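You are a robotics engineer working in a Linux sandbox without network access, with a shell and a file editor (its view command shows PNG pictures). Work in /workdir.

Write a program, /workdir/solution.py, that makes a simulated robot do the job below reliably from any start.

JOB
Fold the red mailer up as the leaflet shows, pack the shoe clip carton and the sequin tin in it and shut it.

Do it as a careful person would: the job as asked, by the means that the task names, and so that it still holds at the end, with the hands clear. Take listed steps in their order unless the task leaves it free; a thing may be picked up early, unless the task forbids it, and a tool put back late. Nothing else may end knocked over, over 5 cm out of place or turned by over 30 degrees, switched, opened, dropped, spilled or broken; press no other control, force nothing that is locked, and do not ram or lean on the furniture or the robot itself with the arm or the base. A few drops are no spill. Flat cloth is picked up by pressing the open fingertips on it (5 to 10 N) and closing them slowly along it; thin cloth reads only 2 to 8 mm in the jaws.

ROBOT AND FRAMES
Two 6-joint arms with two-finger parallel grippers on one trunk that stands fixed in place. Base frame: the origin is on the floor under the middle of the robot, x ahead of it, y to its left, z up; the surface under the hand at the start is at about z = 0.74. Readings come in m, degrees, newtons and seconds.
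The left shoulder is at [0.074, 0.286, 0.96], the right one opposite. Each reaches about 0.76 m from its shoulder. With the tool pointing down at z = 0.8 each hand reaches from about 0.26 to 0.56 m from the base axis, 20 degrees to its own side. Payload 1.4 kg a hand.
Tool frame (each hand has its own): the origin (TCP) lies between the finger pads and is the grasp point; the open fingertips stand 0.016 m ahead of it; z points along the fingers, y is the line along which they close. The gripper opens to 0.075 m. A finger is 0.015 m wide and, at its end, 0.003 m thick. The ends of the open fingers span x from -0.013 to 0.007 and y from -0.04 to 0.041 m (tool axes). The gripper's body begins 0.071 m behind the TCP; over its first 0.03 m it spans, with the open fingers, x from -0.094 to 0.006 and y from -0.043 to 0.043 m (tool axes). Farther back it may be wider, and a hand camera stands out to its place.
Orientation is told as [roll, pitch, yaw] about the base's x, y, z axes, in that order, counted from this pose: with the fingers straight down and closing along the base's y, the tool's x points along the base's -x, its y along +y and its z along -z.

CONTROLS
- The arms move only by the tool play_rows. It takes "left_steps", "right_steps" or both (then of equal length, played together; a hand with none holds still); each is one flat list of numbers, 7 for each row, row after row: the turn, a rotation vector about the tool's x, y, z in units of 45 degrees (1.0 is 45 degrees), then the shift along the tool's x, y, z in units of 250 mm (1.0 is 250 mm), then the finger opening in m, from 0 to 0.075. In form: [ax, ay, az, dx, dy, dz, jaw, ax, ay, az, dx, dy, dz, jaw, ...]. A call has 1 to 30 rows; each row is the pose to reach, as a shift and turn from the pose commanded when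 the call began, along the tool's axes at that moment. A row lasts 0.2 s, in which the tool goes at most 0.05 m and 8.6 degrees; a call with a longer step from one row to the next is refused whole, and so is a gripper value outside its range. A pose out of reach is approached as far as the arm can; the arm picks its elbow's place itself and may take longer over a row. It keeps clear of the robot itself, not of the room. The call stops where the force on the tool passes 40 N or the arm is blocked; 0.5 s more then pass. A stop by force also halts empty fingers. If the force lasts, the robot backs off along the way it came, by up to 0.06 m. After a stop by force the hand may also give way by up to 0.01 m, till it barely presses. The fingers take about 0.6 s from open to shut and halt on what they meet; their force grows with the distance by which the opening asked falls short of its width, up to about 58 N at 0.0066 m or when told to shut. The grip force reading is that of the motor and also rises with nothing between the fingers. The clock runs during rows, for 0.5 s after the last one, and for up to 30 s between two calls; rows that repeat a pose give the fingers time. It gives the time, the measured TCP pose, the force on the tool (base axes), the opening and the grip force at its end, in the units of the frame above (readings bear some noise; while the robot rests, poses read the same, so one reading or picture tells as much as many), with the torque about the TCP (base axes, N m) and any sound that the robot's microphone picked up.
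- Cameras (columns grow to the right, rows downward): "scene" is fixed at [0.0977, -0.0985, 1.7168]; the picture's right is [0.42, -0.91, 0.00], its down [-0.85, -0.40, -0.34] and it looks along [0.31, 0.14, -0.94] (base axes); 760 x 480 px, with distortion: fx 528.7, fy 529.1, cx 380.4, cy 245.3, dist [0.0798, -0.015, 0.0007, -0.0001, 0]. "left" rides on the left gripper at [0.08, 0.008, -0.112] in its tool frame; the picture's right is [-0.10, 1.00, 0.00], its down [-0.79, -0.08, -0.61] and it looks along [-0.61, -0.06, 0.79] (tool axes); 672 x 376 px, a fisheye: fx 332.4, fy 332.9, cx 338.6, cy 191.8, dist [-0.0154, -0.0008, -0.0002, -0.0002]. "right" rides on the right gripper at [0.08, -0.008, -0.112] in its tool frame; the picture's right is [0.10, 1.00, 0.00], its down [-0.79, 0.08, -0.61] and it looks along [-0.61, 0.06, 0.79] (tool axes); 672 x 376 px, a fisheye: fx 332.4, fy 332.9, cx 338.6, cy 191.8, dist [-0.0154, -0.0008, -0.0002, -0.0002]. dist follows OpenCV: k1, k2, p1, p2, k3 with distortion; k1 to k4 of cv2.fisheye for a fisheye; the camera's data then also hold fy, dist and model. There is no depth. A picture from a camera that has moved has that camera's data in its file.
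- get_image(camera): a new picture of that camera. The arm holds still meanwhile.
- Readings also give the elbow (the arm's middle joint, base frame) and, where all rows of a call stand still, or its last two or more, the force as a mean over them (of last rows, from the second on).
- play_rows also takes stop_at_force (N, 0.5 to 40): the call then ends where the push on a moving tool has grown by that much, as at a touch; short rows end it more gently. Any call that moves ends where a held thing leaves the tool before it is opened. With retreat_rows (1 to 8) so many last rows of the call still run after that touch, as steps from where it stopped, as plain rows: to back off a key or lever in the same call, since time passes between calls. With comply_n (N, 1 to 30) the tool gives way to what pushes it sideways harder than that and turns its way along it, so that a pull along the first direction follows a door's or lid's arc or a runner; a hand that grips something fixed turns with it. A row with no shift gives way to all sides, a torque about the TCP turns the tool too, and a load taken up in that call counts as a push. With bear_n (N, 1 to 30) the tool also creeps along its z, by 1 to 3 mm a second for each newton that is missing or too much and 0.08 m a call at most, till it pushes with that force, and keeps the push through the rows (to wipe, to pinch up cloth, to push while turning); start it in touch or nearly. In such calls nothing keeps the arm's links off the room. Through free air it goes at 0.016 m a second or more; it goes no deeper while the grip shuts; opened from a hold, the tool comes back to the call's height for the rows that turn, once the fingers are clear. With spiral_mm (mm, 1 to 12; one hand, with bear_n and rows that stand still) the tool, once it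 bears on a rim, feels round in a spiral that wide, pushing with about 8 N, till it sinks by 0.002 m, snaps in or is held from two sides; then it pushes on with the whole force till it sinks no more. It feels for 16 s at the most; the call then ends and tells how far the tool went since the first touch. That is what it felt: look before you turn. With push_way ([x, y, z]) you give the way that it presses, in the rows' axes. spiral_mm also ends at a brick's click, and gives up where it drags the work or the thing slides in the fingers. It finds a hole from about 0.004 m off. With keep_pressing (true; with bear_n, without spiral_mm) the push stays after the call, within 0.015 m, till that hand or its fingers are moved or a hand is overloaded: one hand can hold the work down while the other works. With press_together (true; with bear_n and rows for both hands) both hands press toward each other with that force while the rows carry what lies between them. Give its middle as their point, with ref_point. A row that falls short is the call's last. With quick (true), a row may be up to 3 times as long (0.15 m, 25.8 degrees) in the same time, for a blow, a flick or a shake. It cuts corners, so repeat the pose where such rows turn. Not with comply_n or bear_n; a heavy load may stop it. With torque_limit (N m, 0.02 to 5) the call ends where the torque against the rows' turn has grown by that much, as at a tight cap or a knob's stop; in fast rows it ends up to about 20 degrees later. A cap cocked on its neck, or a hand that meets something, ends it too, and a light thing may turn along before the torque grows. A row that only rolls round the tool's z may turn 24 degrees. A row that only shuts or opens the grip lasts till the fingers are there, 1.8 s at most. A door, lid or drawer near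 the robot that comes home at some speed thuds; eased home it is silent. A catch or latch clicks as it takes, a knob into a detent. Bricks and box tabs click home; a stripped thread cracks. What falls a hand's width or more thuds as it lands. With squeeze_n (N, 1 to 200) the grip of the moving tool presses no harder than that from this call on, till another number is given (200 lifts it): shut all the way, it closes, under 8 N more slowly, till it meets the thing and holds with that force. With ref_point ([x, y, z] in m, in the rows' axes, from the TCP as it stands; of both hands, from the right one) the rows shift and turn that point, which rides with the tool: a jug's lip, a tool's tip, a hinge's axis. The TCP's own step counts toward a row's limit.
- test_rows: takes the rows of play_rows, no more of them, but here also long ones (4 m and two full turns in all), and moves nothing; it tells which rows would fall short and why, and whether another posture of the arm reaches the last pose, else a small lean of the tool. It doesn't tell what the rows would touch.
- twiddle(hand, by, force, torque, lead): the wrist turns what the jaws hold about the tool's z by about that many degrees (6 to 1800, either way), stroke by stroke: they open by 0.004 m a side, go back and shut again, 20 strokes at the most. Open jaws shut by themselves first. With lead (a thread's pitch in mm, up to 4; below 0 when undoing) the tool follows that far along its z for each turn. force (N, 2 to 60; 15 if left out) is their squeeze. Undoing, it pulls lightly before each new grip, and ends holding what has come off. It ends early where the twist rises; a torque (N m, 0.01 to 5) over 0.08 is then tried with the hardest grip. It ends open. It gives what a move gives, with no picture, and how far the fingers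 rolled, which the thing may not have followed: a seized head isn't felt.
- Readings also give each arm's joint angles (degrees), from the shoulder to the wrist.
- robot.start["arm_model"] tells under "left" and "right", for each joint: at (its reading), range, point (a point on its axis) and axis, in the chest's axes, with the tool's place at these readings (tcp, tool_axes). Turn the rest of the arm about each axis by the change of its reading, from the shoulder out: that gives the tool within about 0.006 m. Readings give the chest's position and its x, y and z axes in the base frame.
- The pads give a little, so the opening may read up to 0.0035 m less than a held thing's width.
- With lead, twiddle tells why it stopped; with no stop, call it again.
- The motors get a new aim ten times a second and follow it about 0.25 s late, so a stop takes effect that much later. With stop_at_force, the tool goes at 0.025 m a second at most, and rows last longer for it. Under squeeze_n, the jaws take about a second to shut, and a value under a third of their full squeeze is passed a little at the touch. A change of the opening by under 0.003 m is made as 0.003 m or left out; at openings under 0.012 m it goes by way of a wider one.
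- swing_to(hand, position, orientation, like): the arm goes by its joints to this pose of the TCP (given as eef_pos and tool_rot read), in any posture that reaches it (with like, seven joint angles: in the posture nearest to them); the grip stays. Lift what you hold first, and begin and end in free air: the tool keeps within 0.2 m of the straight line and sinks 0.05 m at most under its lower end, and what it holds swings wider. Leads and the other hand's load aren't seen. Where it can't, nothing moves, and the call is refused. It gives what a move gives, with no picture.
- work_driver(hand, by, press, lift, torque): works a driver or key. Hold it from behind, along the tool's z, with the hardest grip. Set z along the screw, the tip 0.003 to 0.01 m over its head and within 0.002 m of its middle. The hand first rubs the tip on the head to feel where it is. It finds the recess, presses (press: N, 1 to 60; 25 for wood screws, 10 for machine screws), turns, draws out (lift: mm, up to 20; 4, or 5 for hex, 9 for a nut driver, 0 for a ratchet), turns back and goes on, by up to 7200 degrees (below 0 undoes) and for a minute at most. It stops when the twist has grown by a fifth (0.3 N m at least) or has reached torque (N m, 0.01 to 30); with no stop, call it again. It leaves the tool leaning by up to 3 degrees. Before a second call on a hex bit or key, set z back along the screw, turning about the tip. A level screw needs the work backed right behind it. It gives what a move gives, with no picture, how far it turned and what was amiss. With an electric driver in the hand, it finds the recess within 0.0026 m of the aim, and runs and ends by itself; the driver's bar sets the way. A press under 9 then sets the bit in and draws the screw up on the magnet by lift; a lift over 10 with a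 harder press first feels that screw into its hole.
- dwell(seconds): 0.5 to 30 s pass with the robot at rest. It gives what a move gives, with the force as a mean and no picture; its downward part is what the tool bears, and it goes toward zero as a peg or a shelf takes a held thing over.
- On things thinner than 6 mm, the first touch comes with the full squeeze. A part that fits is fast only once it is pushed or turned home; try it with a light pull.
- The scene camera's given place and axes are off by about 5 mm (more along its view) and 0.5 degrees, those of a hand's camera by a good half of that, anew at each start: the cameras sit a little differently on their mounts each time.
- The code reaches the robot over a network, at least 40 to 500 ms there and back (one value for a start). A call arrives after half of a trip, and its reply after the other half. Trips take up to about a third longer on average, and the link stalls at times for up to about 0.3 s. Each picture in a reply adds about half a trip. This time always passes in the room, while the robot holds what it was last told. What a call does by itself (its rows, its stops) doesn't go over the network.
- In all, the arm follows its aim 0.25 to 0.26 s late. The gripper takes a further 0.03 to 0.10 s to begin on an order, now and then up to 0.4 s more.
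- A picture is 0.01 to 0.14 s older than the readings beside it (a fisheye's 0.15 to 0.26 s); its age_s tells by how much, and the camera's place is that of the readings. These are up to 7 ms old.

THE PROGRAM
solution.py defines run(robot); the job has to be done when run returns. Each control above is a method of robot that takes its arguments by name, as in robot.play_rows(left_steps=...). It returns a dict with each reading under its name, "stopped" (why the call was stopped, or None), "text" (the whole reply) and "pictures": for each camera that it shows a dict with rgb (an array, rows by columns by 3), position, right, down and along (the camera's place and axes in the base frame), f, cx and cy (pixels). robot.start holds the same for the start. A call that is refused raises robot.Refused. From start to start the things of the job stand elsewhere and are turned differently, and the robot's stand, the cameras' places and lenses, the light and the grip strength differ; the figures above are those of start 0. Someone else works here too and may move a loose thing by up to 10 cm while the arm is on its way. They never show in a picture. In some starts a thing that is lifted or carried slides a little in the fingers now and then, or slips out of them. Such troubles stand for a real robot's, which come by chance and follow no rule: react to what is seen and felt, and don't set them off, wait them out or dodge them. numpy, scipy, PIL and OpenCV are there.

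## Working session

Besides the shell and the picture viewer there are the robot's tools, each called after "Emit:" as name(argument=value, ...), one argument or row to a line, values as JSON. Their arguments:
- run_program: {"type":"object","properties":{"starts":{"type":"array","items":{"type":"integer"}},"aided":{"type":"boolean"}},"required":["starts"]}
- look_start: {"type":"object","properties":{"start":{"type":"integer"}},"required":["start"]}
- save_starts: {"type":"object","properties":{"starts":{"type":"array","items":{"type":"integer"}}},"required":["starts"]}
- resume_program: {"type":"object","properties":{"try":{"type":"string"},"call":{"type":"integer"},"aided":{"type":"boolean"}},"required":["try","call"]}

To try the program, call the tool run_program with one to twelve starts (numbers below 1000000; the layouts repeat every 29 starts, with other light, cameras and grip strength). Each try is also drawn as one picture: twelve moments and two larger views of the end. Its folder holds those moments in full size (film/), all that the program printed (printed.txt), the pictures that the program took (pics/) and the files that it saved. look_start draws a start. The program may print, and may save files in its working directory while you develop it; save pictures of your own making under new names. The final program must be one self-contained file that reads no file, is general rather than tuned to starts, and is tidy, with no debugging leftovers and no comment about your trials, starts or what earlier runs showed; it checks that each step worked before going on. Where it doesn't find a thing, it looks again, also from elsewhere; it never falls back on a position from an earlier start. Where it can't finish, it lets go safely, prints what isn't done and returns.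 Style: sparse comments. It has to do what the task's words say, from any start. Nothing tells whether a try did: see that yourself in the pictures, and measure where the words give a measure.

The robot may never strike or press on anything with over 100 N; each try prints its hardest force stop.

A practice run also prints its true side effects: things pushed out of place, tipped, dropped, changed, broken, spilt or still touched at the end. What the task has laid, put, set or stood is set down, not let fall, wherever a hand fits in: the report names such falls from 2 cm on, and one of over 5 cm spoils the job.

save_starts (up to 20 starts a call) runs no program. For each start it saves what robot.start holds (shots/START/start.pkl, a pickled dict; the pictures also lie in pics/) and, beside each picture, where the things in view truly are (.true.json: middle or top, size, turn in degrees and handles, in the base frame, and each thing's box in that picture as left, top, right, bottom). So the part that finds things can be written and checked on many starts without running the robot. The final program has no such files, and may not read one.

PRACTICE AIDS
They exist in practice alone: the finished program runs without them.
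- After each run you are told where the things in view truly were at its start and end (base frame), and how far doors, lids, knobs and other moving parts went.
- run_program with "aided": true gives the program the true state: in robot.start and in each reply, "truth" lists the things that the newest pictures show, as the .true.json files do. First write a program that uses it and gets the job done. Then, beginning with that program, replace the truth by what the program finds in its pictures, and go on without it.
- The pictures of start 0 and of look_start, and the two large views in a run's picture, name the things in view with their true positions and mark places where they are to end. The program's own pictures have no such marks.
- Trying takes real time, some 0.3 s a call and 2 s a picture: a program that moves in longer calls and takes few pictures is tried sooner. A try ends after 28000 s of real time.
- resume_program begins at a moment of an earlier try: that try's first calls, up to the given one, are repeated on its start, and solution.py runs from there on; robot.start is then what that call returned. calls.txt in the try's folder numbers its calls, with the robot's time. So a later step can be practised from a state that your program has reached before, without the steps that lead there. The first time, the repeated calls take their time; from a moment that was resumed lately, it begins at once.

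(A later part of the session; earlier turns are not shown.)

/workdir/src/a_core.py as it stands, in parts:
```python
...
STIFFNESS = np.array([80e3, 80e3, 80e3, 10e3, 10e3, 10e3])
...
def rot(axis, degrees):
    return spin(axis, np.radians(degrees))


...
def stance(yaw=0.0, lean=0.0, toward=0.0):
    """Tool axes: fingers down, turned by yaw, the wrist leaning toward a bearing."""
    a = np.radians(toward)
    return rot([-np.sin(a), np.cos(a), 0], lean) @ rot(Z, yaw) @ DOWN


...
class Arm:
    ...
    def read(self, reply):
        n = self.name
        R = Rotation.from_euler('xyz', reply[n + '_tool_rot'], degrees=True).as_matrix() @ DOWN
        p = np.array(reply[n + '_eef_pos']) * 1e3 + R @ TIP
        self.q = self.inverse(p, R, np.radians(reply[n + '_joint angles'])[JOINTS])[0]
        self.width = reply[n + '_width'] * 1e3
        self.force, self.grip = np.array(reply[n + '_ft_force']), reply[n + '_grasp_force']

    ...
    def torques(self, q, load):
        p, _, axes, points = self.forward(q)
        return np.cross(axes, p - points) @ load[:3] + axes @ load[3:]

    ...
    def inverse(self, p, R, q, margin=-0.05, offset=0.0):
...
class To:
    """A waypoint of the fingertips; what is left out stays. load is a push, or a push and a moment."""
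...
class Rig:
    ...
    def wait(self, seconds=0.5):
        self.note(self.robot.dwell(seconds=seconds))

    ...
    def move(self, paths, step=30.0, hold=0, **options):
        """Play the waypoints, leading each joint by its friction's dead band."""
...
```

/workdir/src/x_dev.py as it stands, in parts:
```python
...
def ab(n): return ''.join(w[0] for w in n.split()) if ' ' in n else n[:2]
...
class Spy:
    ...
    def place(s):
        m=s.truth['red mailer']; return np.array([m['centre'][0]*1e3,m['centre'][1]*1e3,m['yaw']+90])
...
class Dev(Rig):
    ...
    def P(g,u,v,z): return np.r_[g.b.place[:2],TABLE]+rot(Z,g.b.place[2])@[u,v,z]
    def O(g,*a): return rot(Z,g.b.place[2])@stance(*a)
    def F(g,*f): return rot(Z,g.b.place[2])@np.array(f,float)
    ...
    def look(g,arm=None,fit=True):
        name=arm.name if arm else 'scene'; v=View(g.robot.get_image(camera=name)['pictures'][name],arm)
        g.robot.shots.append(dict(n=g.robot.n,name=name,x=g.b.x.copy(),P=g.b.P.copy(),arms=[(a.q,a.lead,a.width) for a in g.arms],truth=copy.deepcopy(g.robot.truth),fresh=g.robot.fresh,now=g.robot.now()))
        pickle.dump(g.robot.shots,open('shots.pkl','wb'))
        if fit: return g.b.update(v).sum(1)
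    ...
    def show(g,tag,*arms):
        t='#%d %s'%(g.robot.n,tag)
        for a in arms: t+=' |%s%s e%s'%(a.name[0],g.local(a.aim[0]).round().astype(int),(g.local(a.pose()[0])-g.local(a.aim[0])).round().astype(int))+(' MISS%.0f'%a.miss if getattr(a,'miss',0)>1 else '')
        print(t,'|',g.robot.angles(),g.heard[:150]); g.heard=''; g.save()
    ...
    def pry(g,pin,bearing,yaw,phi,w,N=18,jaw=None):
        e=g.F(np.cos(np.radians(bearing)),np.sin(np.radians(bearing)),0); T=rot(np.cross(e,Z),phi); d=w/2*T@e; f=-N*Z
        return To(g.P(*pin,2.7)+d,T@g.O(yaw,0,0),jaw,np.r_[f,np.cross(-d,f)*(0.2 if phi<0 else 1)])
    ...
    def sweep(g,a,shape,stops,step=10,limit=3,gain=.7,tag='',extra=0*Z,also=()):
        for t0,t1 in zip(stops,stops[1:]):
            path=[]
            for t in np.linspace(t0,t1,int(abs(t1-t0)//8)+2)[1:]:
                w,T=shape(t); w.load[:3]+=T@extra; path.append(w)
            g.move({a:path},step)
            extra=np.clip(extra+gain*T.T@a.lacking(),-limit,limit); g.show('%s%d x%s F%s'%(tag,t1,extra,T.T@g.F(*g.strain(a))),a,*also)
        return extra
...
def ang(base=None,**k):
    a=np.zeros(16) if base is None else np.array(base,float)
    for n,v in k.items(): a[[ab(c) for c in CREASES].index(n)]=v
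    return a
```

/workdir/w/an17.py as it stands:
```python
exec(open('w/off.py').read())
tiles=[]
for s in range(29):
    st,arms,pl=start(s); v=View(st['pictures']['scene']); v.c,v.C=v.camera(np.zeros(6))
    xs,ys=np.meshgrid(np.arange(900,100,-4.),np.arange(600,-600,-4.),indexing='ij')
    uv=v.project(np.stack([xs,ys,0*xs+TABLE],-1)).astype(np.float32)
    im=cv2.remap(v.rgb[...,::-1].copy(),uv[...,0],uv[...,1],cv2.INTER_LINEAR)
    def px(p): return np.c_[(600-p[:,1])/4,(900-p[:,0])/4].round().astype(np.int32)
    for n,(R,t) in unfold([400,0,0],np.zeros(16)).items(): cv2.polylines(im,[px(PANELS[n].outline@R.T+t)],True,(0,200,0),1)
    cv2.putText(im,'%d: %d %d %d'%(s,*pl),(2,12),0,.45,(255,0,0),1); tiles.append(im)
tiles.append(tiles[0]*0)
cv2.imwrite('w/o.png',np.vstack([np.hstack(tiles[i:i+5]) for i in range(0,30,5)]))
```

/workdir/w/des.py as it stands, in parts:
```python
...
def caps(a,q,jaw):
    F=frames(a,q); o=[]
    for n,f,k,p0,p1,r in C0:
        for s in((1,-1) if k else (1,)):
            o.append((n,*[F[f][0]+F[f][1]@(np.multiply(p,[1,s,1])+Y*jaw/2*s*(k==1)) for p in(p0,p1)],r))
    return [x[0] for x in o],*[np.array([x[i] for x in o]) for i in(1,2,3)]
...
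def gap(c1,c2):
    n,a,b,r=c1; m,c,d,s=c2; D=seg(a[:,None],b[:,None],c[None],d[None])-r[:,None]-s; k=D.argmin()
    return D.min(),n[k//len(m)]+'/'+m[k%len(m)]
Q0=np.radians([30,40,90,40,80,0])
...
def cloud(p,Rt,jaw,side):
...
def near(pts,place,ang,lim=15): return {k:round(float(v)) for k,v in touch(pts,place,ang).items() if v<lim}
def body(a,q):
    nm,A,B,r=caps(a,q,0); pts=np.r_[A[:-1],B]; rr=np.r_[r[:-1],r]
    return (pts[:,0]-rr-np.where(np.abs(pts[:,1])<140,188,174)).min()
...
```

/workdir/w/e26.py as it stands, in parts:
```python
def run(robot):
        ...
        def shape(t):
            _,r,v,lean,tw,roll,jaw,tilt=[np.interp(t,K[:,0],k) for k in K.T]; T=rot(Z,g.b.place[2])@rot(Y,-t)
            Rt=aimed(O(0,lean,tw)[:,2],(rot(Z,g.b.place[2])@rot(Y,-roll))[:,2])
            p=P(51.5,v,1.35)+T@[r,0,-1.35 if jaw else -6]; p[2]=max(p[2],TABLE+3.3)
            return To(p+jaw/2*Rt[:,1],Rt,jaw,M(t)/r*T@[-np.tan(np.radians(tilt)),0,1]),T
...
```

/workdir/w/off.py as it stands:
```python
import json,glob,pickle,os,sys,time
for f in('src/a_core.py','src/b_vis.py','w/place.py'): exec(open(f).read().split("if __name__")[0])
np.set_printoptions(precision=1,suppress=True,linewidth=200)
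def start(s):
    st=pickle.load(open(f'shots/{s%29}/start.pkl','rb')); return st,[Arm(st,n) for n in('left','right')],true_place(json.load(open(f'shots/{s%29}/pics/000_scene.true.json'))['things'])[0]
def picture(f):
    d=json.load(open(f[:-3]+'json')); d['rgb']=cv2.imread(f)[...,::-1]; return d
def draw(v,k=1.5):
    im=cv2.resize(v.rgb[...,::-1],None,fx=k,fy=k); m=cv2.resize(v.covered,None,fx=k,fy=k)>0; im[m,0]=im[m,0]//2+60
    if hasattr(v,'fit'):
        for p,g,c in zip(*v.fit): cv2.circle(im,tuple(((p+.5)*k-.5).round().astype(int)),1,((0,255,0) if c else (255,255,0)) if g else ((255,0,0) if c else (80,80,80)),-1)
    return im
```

View /workdir/w/leaf0.png

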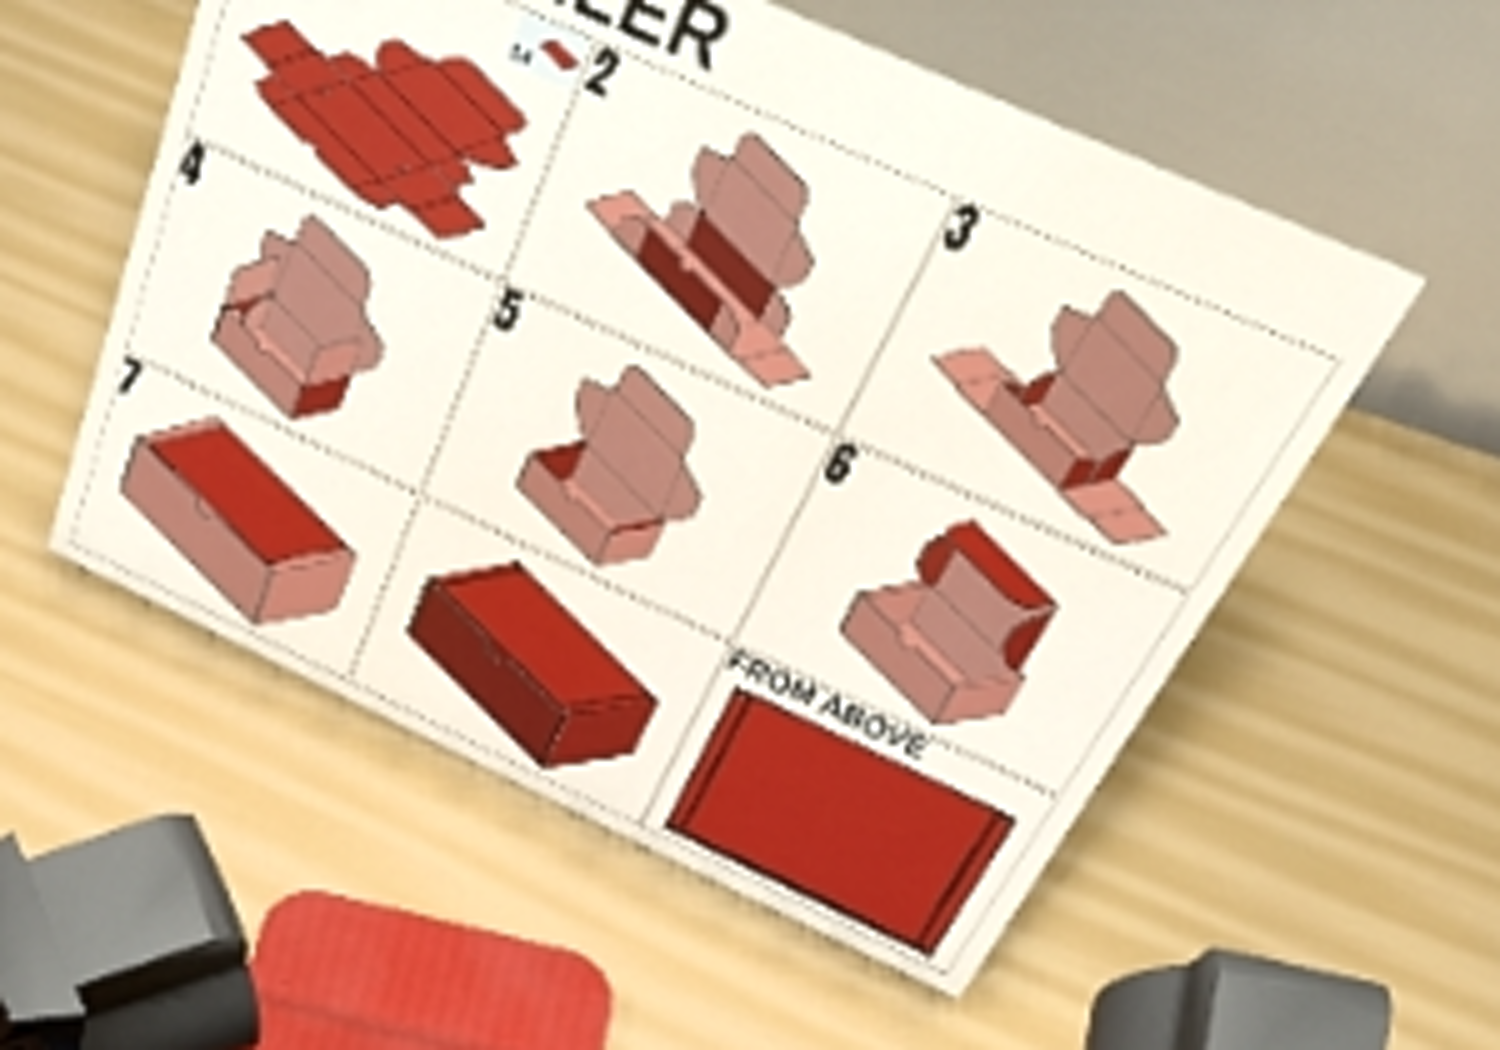

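```bash
cd /workdir; python -c "
import json
d=json.load(open('shots/9/pics/000_scene.true.json'))
for t in (d if isinstance(d,list) else d.get('things',d)): print(t)
" | cut -c1-420
```

```text
{'name': 'red mailer', 'centre': [0.381, 0.036, 0.741], 'size': [0.176, 0.103, 0.003], 'yaw': -85.0, 'tilt': 0, 'foot_top_z': [0.74, 0.743], 'box': [280, 278, 374, 363]}
{'name': 'shoe clip carton', 'centre': [0.395, -0.337, 0.748], 'size': [0.095, 0.048, 0.017], 'yaw': -159.0, 'tilt': 0, 'foot_top_z': [0.74, 0.757], 'box': [532, 373, 567, 437]}
{'name': 'red mailer inside', 'top': [0.385, 0.037, 0.743], 'size': [0.132, 0.076], 'yaw': -85.0}
{'name': 'sequin tin', 'centre': [0.462, 0.338, 0.748], 'size': [0.053, 0.053, 0.017], 'yaw': -87.0, 'tilt': 0, 'foot_top_z': [0.74, 0.757]}
{'name': 'red mailer right front ear', 'centre': [0.311, -0.078, 0.741], 'handles': [[0.316, -0.094, 0.741]], 'moves': 'turns', 'axis': [-1.0, -0.09, 0.0], 'pivot': [0.307, -0.055, 0.741], 'now': -0.0, 'shut_open': [90.0, 0.0], 'box': [364, 368, 400, 401]}
{'name': 'red mailer right outer wall', 'centre': [0.391, -0.081, 0.741], 'moves': 'turns', 'axis': [-1.0, -0.09, 0.0], 'pivot': [0.389, -0.052, 0.741], 'now': -0.0, 'shut_open': [90.0, 0.0], 'box': [377, 356, 398, 374]}
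{'name': 'red mailer right wall top', 'centre': [0.394, -0.114, 0.741], 'moves': 'turns', 'axis': [-1.0, -0.09, 0.0], 'pivot': [0.394, -0.11, 0.741], 'now': -0.0, 'shut_open': [90.0, 0.0]}
{'name': 'red mailer front wall', 'centre': [0.301, 0.029, 0.741], 'moves': 'turns', 'axis': [-0.09, 1.0, 0.0], 'pivot': [0.33, 0.032, 0.741], 'now': 0.0, 'shut_open': [90.0, 0.0], 'box': [266, 332, 369, 397]}
{'name': 'red mailer right inner wall', 'centre': [0.397, -0.146, 0.741], 'handles': [[0.399, -0.167, 0.741]], 'moves': 'turns', 'axis': [-1.0, -0.09, 0.0], 'pivot': [0.394, -0.117, 0.741], 'now': -0.0, 'shut_open': [90.0, 0.0], 'box': [447, 330, 463, 361]}
{'name': 'red mailer right back ear', 'centre': [0.47, -0.064, 0.741], 'handles': [[0.467, -0.081, 0.741]], 'moves': 'turns', 'axis': [-1.0, -0.09, 0.0], 'pivot': [0.47, -0.041, 0.741], 'now': 0.0, 'shut_open': [90.0, 0.0]}
{'name': 'red mailer left front ear', 'centre': [0.293, 0.137, 0.741], 'handles': [[0.295, 0.154, 0.741]], 'moves': 'turns', 'axis': [1.0, 0.09, 0.0], 'pivot': [0.292, 0.114, 0.741], 'now': -0.0, 'shut_open': [90.0, 0.0], 'box': [246, 326, 281, 363]}
{'name': 'red mailer left outer wall', 'centre': [0.371, 0.154, 0.741], 'moves': 'turns', 'axis': [1.0, 0.09, 0.0], 'pivot': [0.373, 0.124, 0.741], 'now': -0.0, 'shut_open': [90.0, 0.0], 'box': [247, 267, 303, 332]}
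{'name': 'red mailer left wall top', 'centre': [0.368, 0.187, 0.741], 'moves': 'turns', 'axis': [1.0, 0.09, 0.0], 'pivot': [0.368, 0.183, 0.741], 'now': -0.0, 'shut_open': [90.0, 0.0], 'box': [245, 274, 269, 319]}
{'name': 'red mailer left inner wall', 'centre': [0.365, 0.219, 0.741], 'handles': [[0.363, 0.24, 0.741]], 'moves': 'turns', 'axis': [1.0, 0.09, 0.0], 'pivot': [0.368, 0.19, 0.741], 'now': -0.0, 'shut_open': [90.0, 0.0], 'box': [215, 262, 255, 318]}
{'name': 'red mailer back wall', 'centre': [0.462, 0.043, 0.741], 'moves': 'turns', 'axis': [0.09, -1.0, 0.0], 'pivot': [0.432, 0.041, 0.741], 'now': -0.0, 'shut_open': [90.0, 0.0], 'box': [304, 249, 363, 295]}
{'name': 'red mailer left back ear', 'centre': [0.451, 0.15, 0.741], 'handles': [[0.446, 0.167, 0.741]], 'moves': 'turns', 'axis': [1.0, 0.09, 0.0], 'pivot': [0.455, 0.128, 0.741], 'now': 0.0, 'shut_open': [90.0, 0.0], 'box': [281, 248, 316, 277]}
```

```bash
cd /workdir; cat > w/chk.py <<'EOF'
exec(open('w/des.py').read())
exec(open('src/x_dev.py').read().split('def run(')[0])
class Off(Dev):
    def __init__(g,place=(400,0,0)):
        g.arms=g.L,g.R=L,R
        g.b=type('B',(),{})(); g.b.place=np.array(place,float); g.q={L:Q0,R:Q0}; g.c={}
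    def chk(g,tag,a,w,A,lim=12,other=True,quiet=False):
        q,m=a.inverse(w.p,w.R,g.q[a],.02)
        if m>1: q,m=a.inverse(w.p,w.R,Q0,.02)
        g.q[a]=q; jaw=w.jaw or 0
        q2=q+(a.torques(q,w.load)/STIFFNESS if w.load is not None else 0)
        mar=np.degrees(np.minimum(np.minimum(q,q2)-a.limits[:,0],a.limits[:,1]-np.maximum(q,q2)))
        g.c[a]=caps(a,q,jaw); c=cloud(w.p,w.R,jaw,a.side)
        far=c[(w.p-c)@w.R[:,2]>22]
        o=g.L if a is g.R else g.R
        gp=gap(g.c[a],g.c[o]) if other and o in g.c else (999,'')
        nr={ab(k) if k not in('lid','base','table') else k:v for k,v in near(far,g.b.place,A,lim).items()}
        if not quiet: print('%-10s %s J%d:%.0f%s body %.0f defl %.0f'%(tag,a.name[0],mar.argmin()+1,mar.min(),' MISS%.0f'%m if m>1 else '',body(a,q),np.degrees(np.abs(q2-q)).max()),'gap %.0f %s'%gp if gp[0]<60 else '',nr)
        return dict(m=m,mar=mar.min(),body=body(a,q),gap=gp[0],near=nr,q=q,defl=np.degrees(np.abs(q2-q)).max())
EOF
cat > w/d7.py <<'EOF'
exec(open('w/chk.py').read())
for x0 in (390,410):
  g=Off((x0,0,0)); P,O=g.P,g.O; print(x0)
  for phi in(-2,12,20):
    w=g.pry((-36.5,76),180,-90,phi,73,N=20,jaw=73); g.chk('pry%d'%phi,L,w,ang(ba=82,fr=phi*1.27),other=False)
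  for yaw,lean,tw in((90,40,-115),(80,45,-115),(100,45,-112),(90,48,-120),(-80,35,-120)):
    Rt=O(yaw,lean,tw); print((yaw,lean,tw),'n',Rt[:,1].round(2))
    for t in(22,60,115):
      e=P(-51.5,-65,1.35)+rot(Y,t)@[-58.5,0,-4]
      g.chk('push%d'%t,R,To(e+13*Rt[:,2],Rt,0,[6,0,2]),ang(ba=82,fr=t))
EOF
python w/d7.py
```

```text
390
pry-2      l J4:56 body 79 defl 5  {}
pry12      l J4:38 body 104 defl 5  {}
pry20      l J4:27 body 119 defl 8  {}
(90, 40, -115) n [-1.   0.1 -0.3]
push22     r J3:22 body -16 defl 7 gap 32 rackA/rackA {'fr': 4, 'rfe': 7}
push60     r J3:27 body 3 defl 7 gap 26 slope/rackA {'fr': 6, 'rfe': 8}
push115    r J3:38 body 47 defl 8 gap 22 slope/rackC {'fr': 10, 'rfe': 10}
(80, 45, -115) n [-0.9  0.2 -0.2]
push22     r J3:19 body -21 defl 7 gap 41 slope/rackA {'fr': 2, 'rfe': 5}
push60     r J3:24 body -1 defl 7 gap 31 slope/rackA {'fr': 5, 'rfe': 6}
push115    r J3:35 body 47 defl 8 gap 28 slope/rackC {'fr': 8, 'rfe': 9}
(100, 45, -112) n [-0.9 -0.  -0.4]
push22     r J3:17 body -28 defl 7 gap 46 rackA/rackA {'fr': 3, 'rfe': 6}
push60     r J3:22 body -8 defl 7 gap 34 slope/rackA {'fr': 6, 'rfe': 7}
push115    r J3:33 body 40 defl 8 gap 27 slope/rackC {'fr': 8, 'rfe': 9}
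(90, 48, -120) n [-0.9  0.1 -0.4]
push22     r J3:14 body -40 defl 7 gap 48 rackA/rackA {'fr': 3, 'rfe': 6}
push60     r J3:19 body -22 defl 7 gap 34 slope/rackA {'fr': 6, 'rfe': 7}
push115    r J3:29 body 24 defl 8 gap 26 slope/rackC {'fr': 9, 'rfe': 10}
(-80, 35, -120) n [0.9 0.1 0.4]
push22     r J6:1 body -12 defl 7  {'fr': 9, 'rfe': 0}
push60     r J6:3 body 9 defl 7  {'rfe': 0}
push115    r J6:8 body 60 defl 8 gap 48 fing/rackC {'rfe': 0}
410
pry-2      l J4:54 body 99 defl 5  {}
pry12      l J4:35 body 124 defl 5  {}
pry20      l J4:24 body 139 defl 8  {}
(90, 40, -115) n [-1.   0.1 -0.3]
push22     r J3:25 body 1 defl 7 gap 32 rackA/rackA {'fr': 4, 'rfe': 7}
push60     r J3:31 body 21 defl 8 gap 26 slope/rackA {'fr': 6, 'rfe': 8}
push115    r J3:42 body 67 defl 8 gap 22 slope/rackC {'fr': 10, 'rfe': 10}
(80, 45, -115) n [-0.9  0.2 -0.2]
push22     r J3:22 body -4 defl 7 gap 41 slope/rackA {'fr': 2, 'rfe': 5}
push60     r J3:28 body 16 defl 8 gap 31 slope/rackA {'fr': 5, 'rfe': 6}
push115    r J3:39 body 66 defl 8 gap 28 slope/rackC {'fr': 8, 'rfe': 9}
(100, 45, -112) n [-0.9 -0.  -0.4]
push22     r J3:21 body -11 defl 7 gap 46 rackA/rackA {'fr': 3, 'rfe': 6}
push60     r J3:26 body 9 defl 8 gap 34 slope/rackA {'fr': 6, 'rfe': 7}
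push115    r J3:37 body 58 defl 8 gap 27 slope/rackC {'fr': 8, 'rfe': 9}
(90, 48, -120) n [-0.9  0.1 -0.4]
push22     r J3:18 body -24 defl 7 gap 48 rackA/rackA {'fr': 3, 'rfe': 6}
push60     r J3:22 body -5 defl 7 gap 34 slope/rackA {'fr': 6, 'rfe': 7}
push115    r J3:33 body 42 defl 8 gap 26 slope/rackC {'fr': 9, 'rfe': 10}
(-80, 35, -120) n [0.9 0.1 0.4]
push22     r J6:3 body 6 defl 7  {'fr': 9, 'rfe': 0}
push60     r J6:5 body 28 defl 7  {'rfe': 0}
push115    r J6:9 body 80 defl 8 gap 48 fing/rackC {'rfe': 0}
```

```bash
cd /workdir; cat > w/d7.py <<'EOF'
exec(open('w/chk.py').read())
g=Off((400,0,0)); P,O=g.P,g.O
w=g.pry((-36.5,76),180,-90,18,73,N=20,jaw=73); g.chk('pry',L,w,ang(ba=82,fr=22),other=False)
def tilt(yaw,back,out): return rot(Y,-back)@rot(X,out)@stance(yaw)
for yaw in(90,70,110):
 for back,out in((12,28),(18,28),(18,36),(24,30)):
  for jaw in(50,):
    Rt=tilt(yaw,back,out); o=[]
    for t in(22,60,115,160):
      e=P(-51.5,-65,1.35)+rot(Y,t)@[-58.5 if t<90 else -46,0,-1.35]
      r=g.chk('push%d'%t,R,To(e+13*(t<90)*Rt[:,2]-jaw/2*Rt[:,1],Rt,jaw,[6,0,2]),ang(ba=82,fr=t),quiet=True)
      o.append('b%.0f g%.0f m%.0f %s'%(r['body'],r['gap'],r['mar'],{k:v for k,v in r['near'].items() if k not in('fr','rfe')}))
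    print(yaw,back,out,jaw,*o)
EOF
python w/d7.py
```

```text
pry        l J4:29 body 125 defl 7  {}
90 12 28 50 b29 g7 m38 {} b53 g9 m44 {} b100 g2 m54 {} b125 g-10 m58 {'rw': 12}
90 18 28 50 b8 g7 m33 {} b32 g20 m39 {} b77 g9 m48 {} b102 g-2 m52 {}
90 18 36 50 b14 g18 m28 {} b35 g27 m34 {} b77 g23 m43 {} b100 g8 m48 {}
90 24 30 50 b-13 g11 m27 {} b11 g23 m33 {} b54 g18 m41 {} b79 g12 m45 {}
70 12 28 50 b43 g15 m39 {} b68 g13 m46 {} b115 g3 m56 {} b140 g2 m61 {'ba': 8, 'lid': 0, 'rw': 5}
70 18 28 50 b22 g19 m34 {} b46 g15 m41 {} b92 g10 m50 {} b116 g3 m54 {'lid': 11}
70 18 36 50 b26 g32 m30 {} b48 g24 m36 {} b90 g22 m46 {} b114 g16 m51 {'lid': 11}
70 24 30 50 b1 g27 m29 {} b25 g21 m34 {} b69 g22 m43 {} b93 g8 m47 {}
110 12 28 50 b12 g0 m35 {} b36 g6 m42 {} b83 g7 m42 {} b108 g4 m40 {}
110 18 28 50 b-8 g7 m31 {} b16 g6 m37 {} b60 g9 m42 {} b85 g10 m40 {}
110 18 36 50 b-0 g14 m26 {} b13 g14 m32 {} b61 g26 m40 {} b84 g23 m38 {}
110 24 30 50 b-28 g15 m25 {} b-5 g8 m31 {} b38 g21 m38 {} b62 g11 m39 {}
```

```bash
cd /workdir; cat >> src/x_dev.py <<'EOF'
def tilt(yaw,back,out): return rot(Y,-back)@rot(X,out)@stance(yaw)
def slack(shape,t):
    w=shape(t)[0]; w.load*=0; return w
EOF
cat > w/e27.py <<'EOF'
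def run(robot):
    g=Dev(robot); L,R=g.arms; P,O=g.P,g.O; B=rot(Z,g.b.place[2])
    def push(t):
        T=B@rot(Y,-t); k=np.interp(t,[80,120,160],[0,20,20]); r=np.interp(t,[120,132],[100,54])
        return To(P(51.5,-35,1.35)+T@[r,0,-7],O(8,np.interp(t,[70,160],[68,52]),-82),0,260*np.clip((t-64)/58,0,1)/r*T@[-np.tan(np.radians(k)),0,1]),T
    g.sweep(R,push,[120,132,142,150,152],limit=2.5,also=[L]); g.wait(5); g.show('w',R)
    w=push(152)[0]
    g.move({R:[slack(push,t) for t in(140,132,120,105,90,75)]},16); g.show('rest',R)
    g.move({R:[To(R.aim[0]-110*R.aim[1][:,2]),To(P(0,-190,130),O(0,35,-100),75)],L:[To(load=0*Z),To(L.aim[0]+12*Z,step=10),To(P(0,190,130),O(0,35,100),75)]},hold=1); g.look(None,0); g.show('out',R,L)
    Rt=B@tilt(80,18,35)
    def front(t):
        T=B@rot(Y,t); r=np.interp(t,[60,90],[58.5,47]); over=np.interp(t,[60,90],[13,0]); v=np.interp(t,[70,120],[-65,-50])
        M=np.interp(t,[20,30,70],[380,380,270]); k=np.interp(t,[20,60,100,150],[30,0,0,-20])
        return To(P(-51.5,v,1.35)+T@[-r,0,-1.35]+over*Rt[:,2]-25*Rt[:,1],Rt,50,M/r*T@[np.tan(np.radians(k)),0,1]),T
    w=slack(front,22)
    roll=lambda phi,w,**k:g.pry((-36.5,76),180,-90,phi,w,N=20,**k); w2=roll(-2,75)
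    g.move({R:[To(P(-110,-150,110),Rt,50),To(w.p+g.F(-14,0,60)),To(w.p+g.F(-14,0,0),step=10)],L:[To(P(-70,150,110),w2.R,75),To(w2.p+40*Z),To(w2.p+8*Z,step=8),To(w2.p,step=4),w2]},hold=1); g.show('ready',R,L)
    g.move({L:[roll(-2,71,jaw=0)]},hold=5,squeeze_n=13); g.show('sq w%.1f g%.1f'%(L.width,L.grip),L)
    for f in(8,17): g.move({L:[roll(f,L.width)]},6); g.show('r w%.1f g%.1f'%(L.width,L.grip),L)
    g.move({R:[w,front(22)[0]]},8,hold=1); g.show('under w%.1f'%L.width,R)
    g.move({L:[To(jaw=75)]},squeeze_n=200); g.show('open',R,L)
    g.sweep(R,front,[22,35,55,75,95,112],limit=2,also=[L])
    g.move({R:[slack(front,t) for t in(100,85,70,52)]},12); g.show('rest',R)
EOF
./mk w/e27.py 033 41
```

```text
(no output)
```

Emit:
resume_program(
  try="runs/033_start9",
  call=41,
  aided=true,
)

```text
start 9: the program ran to its end; ended at 131 s after 20 calls; force stops 0; side effects: none; picture: runs/034_start9/film.png
truly, at the start (base frame, m): red mailer middle [0.381, 0.036, 0.741], turned -85.0 degrees; shoe clip carton middle [0.395, -0.337, 0.748], turned -159.0 degrees; red mailer inside top [0.385, 0.037, 0.743], turned -85.0 degrees; sequin tin middle [0.462, 0.338, 0.748], turned -87.0 degrees; red mailer right front ear middle [0.311, -0.078, 0.741], turned to -0.0 degrees (shut 90.0, open 0.0); red mailer right outer wall middle [0.391, -0.081, 0.741], turned to -0.0 degrees (shut 90.0, open 0.0); red mailer right wall top middle [0.394, -0.114, 0.741], turned to -0.0 degrees (shut 90.0, open 0.0); red mailer front wall middle [0.301, 0.029, 0.741], turned to 0.0 degrees (shut 90.0, open 0.0); red mailer right inner wall middle [0.397, -0.146, 0.741], turned to -0.0 degrees (shut 90.0, open 0.0); red mailer right back ear middle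 [0.47, -0.064, 0.741], turned to 0.0 degrees (shut 90.0, open 0.0); red mailer left front ear middle [0.293, 0.137, 0.741], turned to -0.0 degrees (shut 90.0, open 0.0); red mailer left outer wall middle [0.371, 0.154, 0.741], turned to -0.0 degrees (shut 90.0, open 0.0); red mailer left wall top middle [0.368, 0.187, 0.741], turned to -0.0 degrees (shut 90.0, open 0.0); red mailer left inner wall middle [0.365, 0.219, 0.741], turned to -0.0 degrees (shut 90.0, open 0.0); red mailer back wall middle [0.462, 0.043, 0.741], turned to -0.0 degrees (shut 90.0, open 0.0); red mailer left back ear middle [0.451, 0.15, 0.741], turned to 0.0 degrees (shut 90.0, open 0.0)
truly, at the end (base frame, m): red mailer middle [0.387, 0.022, 0.742], turned -87.0 degrees; shoe clip carton middle [0.395, -0.337, 0.748], turned -159.0 degrees; red mailer inside top [0.391, 0.022, 0.743], turned -87.0 degrees; sequin tin middle [0.462, 0.338, 0.748], turned -87.0 degrees; red mailer left front ear middle [0.302, 0.125, 0.742], turned to 1.4 degrees (shut 90.0, open 0.0); red mailer right front ear middle [0.313, -0.089, 0.742], turned to 0.0 degrees (shut 90.0, open 0.0); red mailer front wall middle [0.306, 0.018, 0.742], turned to 0.6 degrees (shut 90.0, open 0.0); red mailer left outer wall middle [0.38, 0.14, 0.742], turned to -0.1 degrees (shut 90.0, open 0.0); red mailer left wall top middle [0.379, 0.173, 0.742], turned to -0.3 degrees (shut 90.0, open 0.0); red mailer left back ear middle [0.436, 0.132, 0.77], turned to -0.8 degrees (shut 90.0, open 0.0); red mailer right outer wall middle [0.393, -0.096, 0.742], turned to 0.1 degrees (shut 90.0, open 0.0); red mailer left inner wall middle [0.377, 0.205, 0.741], turned to 0.4 degrees (shut 90.0, open 0.0); red mailer right wall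 top middle [0.394, -0.129, 0.742], turned to 0.8 degrees (shut 90.0, open 0.0); red mailer left lid wing middle [0.443, 0.123, 0.85], turned to 0.8 degrees (shut 90.0, open 0.0); red mailer back wall middle [0.441, 0.025, 0.771], turned to 83.8 degrees (shut 90.0, open 0.0); red mailer right lid wing middle [0.453, -0.073, 0.85], turned to 3.1 degrees (shut 90.0, open 0.0)
truly, parts that move: red mailer right front ear turns from 90 (shut) to 0 (open) degrees: -0 at the start, -0 to -0 on the way, 0 at the end; red mailer right outer wall turns from 90 (shut) to 0 (open) degrees: -0 at the start, -0.6 to 0.5 on the way, 0.1 at the end; red mailer right wall top turns from 90 (shut) to 0 (open) degrees: -0 at the start, -0 to 0.8 on the way, 0.8 at the end; red mailer front wall turns from 90 (shut) to 0 (open) degrees: 0 at the start, 0 to 0.6 on the way, 0.6 at the end; red mailer right inner wall turns from 90 (shut) to 0 (open) degrees: -0 at the start, -0 to 0.6 on the way, 0.6 at the end; red mailer right back ear turns from 90 (shut) to 0 (open) degrees: 0 at the start, -14.8 to 0 on the way, -0.8 at the end; red mailer left front ear turns from 90 (shut) to 0 (open) degrees: -0 at the start, -0 to 2.9 on the way, 1.4 at the end; red mailer left outer wall turns from 90 (shut) to 0 (open) degrees: -0 at the start, -0.1 to 3.5 on the way, -0.1 at the end
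 the arm would meet the other arm; short by 0.006 m and 0.0 degrees)
#51 sq w57.7 g0.0 |l[-73  78  33] e[ 0  0 -1] | ba=84 rw=3 box(387 22 3) left hand out of reach, approached as far as the arm can: row 1 (row 1: the arm would meet the other arm; short by 0.011 m and 1.0 degrees)
#52 r w41.8 g0.0 |l[-73  77  33] e[ 0  1 -1] | ba=84 rw=3 box(387 22 3) left hand out of reach, approached as far as the arm can: row 1 (row 1: the arm would meet the other arm; short by 0.005 m and 1.0 degrees)
#53 r w23.9 g0.1 |l[-73  77  33] e[ 0  1 -1] | ba=84 rw=3 box(387 22 3) left hand out of reach, approached as far as the arm can: row 1 (row 1: the arm would meet the other arm; short by 0.005 m and 2.0 degrees)
#54 under w7.7 |r[-94 -61  73] e[ 0 -1 -1] | ba=84 rw=3 box(387 22 3) right hand out of reach, approached as far as the arm can: row 1 (row 1: the arm would meet the other arm; short by 0.028 m and 1.0 degrees)
#55 open |r[-94 -61  73] e[0 0 0] |l[-73  77  33] e[0 0 0] | ba=84 rw=3 box(387 22 3) 
#56 35 x[ 0.4  0.3 -0.4] F[0. 0. 0.] |r[-93 -60  71] e[1 0 1] |l[-73  77  33] e[0 0 0] | ba=84 rw=3 box(387 22 3) right hand out of reach, approached as far as the arm can: row 1 (row 1: the arm would meet the other arm; short by 0.006 m and 1.0 degrees)
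#57 55 x[ 0.9  0.6 -0.6] F[0. 0. 0.] |r[-93 -60  71] e[1 0 1] |l[-73  77  33] e[ 0  0 -1] | ba=84 rw=3 box(387 22 3) right hand out of reach, approached as far as the arm can: row 1 (row 1: the arm would meet the other arm; short by 0.006 m and 1.0 degrees)
#58 75 x[ 0.5  0.5 -0.7] F[0. 0. 0.] |r[-93 -60  72] e[ 0 -1 -1] |l[-73  77  33] e[0 0 0] | ba=84 rw=3 box(387 22 3) right hand out of reach, approached as far as the arm can: row 1 (row 1: the arm would meet the other arm; short by 0.006 m and 1.0 degrees)
#59 95 x[ 0.2  0.5 -0.9] F[0. 0. 0.] |r[-93 -59  72] e[ 0 -1 -1] |l[-73  77  33] e[ 0 -1  0] | ba=84 rw=3 box(387 22 3) right hand out of reach, approached as far as the arm can: row 1 (row 1: the arm would meet the other arm; short by 0.005 m and 1.0 degrees)
#60 112 x[-0.1  0.4 -1.2] F[0. 0. 0.] |r[-93 -59  72] e[ 0 -1 -1] |l[-73  77  33] e[ 0 -1  0] | ba=84 rw=3 box(387 22 3) right hand out of reach, approached as far as the arm can: row 1 (row 1: the arm would meet the other arm; short by 0.005 m and 1.0 degrees)
#61 rest |r[-92 -61  71] e[0 1 1] | ba=84 rw=3 box(387 22 3) right hand out of reach, approached as far as the arm can: row 1 (row 1: the arm would meet the other arm; short by 0.005 m and 1.0 degrees)
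```

```bash
cd /workdir; head -9 runs/034_start9/printed.txt | cut -c1-250; cat runs/034_start9/calls.txt | tail -22 | cut -c1-100; sed -n 1,3p w/an17.py | cut -c1-200
```

```text
#42 132 x[-0.2  0.  -0.5] F[-1.6 -0.2  3.8] |r[ 21 -35  46] e[-4  0 -2] |l[  0 190   3] e[-5  3 -1] | ba=138 li=2 lbe=-3 rbe=-3 rw=3 box(388 22 3) 
#43 142 x[-0.2  0.5 -0.2] F[-2.   0.6  5.2] |r[ 13 -35  40] e[ 2 -1  1] |l[  0 190   3] e[-5  3 -1] | ba=139 li=2 lbe=-6 rbe=-6 rw=3 box(388 22 3) 
#44 150 x[-0.3  1.3  1. ] F[-1.9  1.6  6.9] |r[  8 -35  34] e[ 6 -1  6] |l[  0 190   3] e[-5  3 -1] | ba=140 li=2 lbe=-8 rbe=-8 rw=3 box(388 22 3) 
#45 152 x[-0.4  2.2  2.2] F[-1.9  2.3  8.1] |r[  7 -35  33] e[ 6 -1  6] |l[  0 190   3] e[-5  3 -1] | ba=141 li=2 lbe=-10 rbe=-10 rw=3 box(388 22 3) 
#46 w |r[  7 -35  33] e[4 0 5] | ba=143 li=2 lbe=-15 rbe=-15 rw=3 box(388 22 3) 
#47 rest |r[ 84 -35  96] e[ 2 -1  3] | ba=84 rw=3 box(386 22 3) 
#49 out |r[   0 -190  130] e[-1  0  7] MISS32 |l[  0 190 130] e[-2  0 -2] | ba~84 rw=3 box(387 22 3) 
#50 ready |r[-93 -61  17] e[-3 -2 54] |l[-74  82  45] e[-1  0 -1] | ba=84 rw=3 box(387 22 3) left hand out of reach, approached as far as the arm can: row 19 (row 19: the arm would meet the other arm; short by 0.006 m and 0.0 degrees)
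#51 sq w57.7 g0.0 |l[-73  78  33] e[ 0  0 -1] | ba=84 rw=3 box(387 22 3) left hand out of reach, approached as far as the arm can: row 1 (row 1: the arm would meet the other arm; short by 0.011 m and 1.0 degrees)
40 90.1 s play_rows
41 92.2 s play_rows
42 94.4 s play_rows
43 95.9 s play_rows
44 97.2 s play_rows
45 98.2 s play_rows
46 104.1 s dwell
47 107.3 s play_rows
48 113.0 s play_rows
49 113.3 s get_image
50 118.2 s play_rows
51 119.7 s play_rows
52 120.8 s play_rows
53 122.0 s play_rows
54 123.1 s play_rows
55 124.7 s play_rows
56 125.8 s play_rows
57 126.8 s play_rows
58 127.9 s play_rows
59 128.9 s play_rows
60 130.1 s play_rows
61 131.2 s play_rows
exec(open('w/off.py').read())
tiles=[]
for s in range(29):
```

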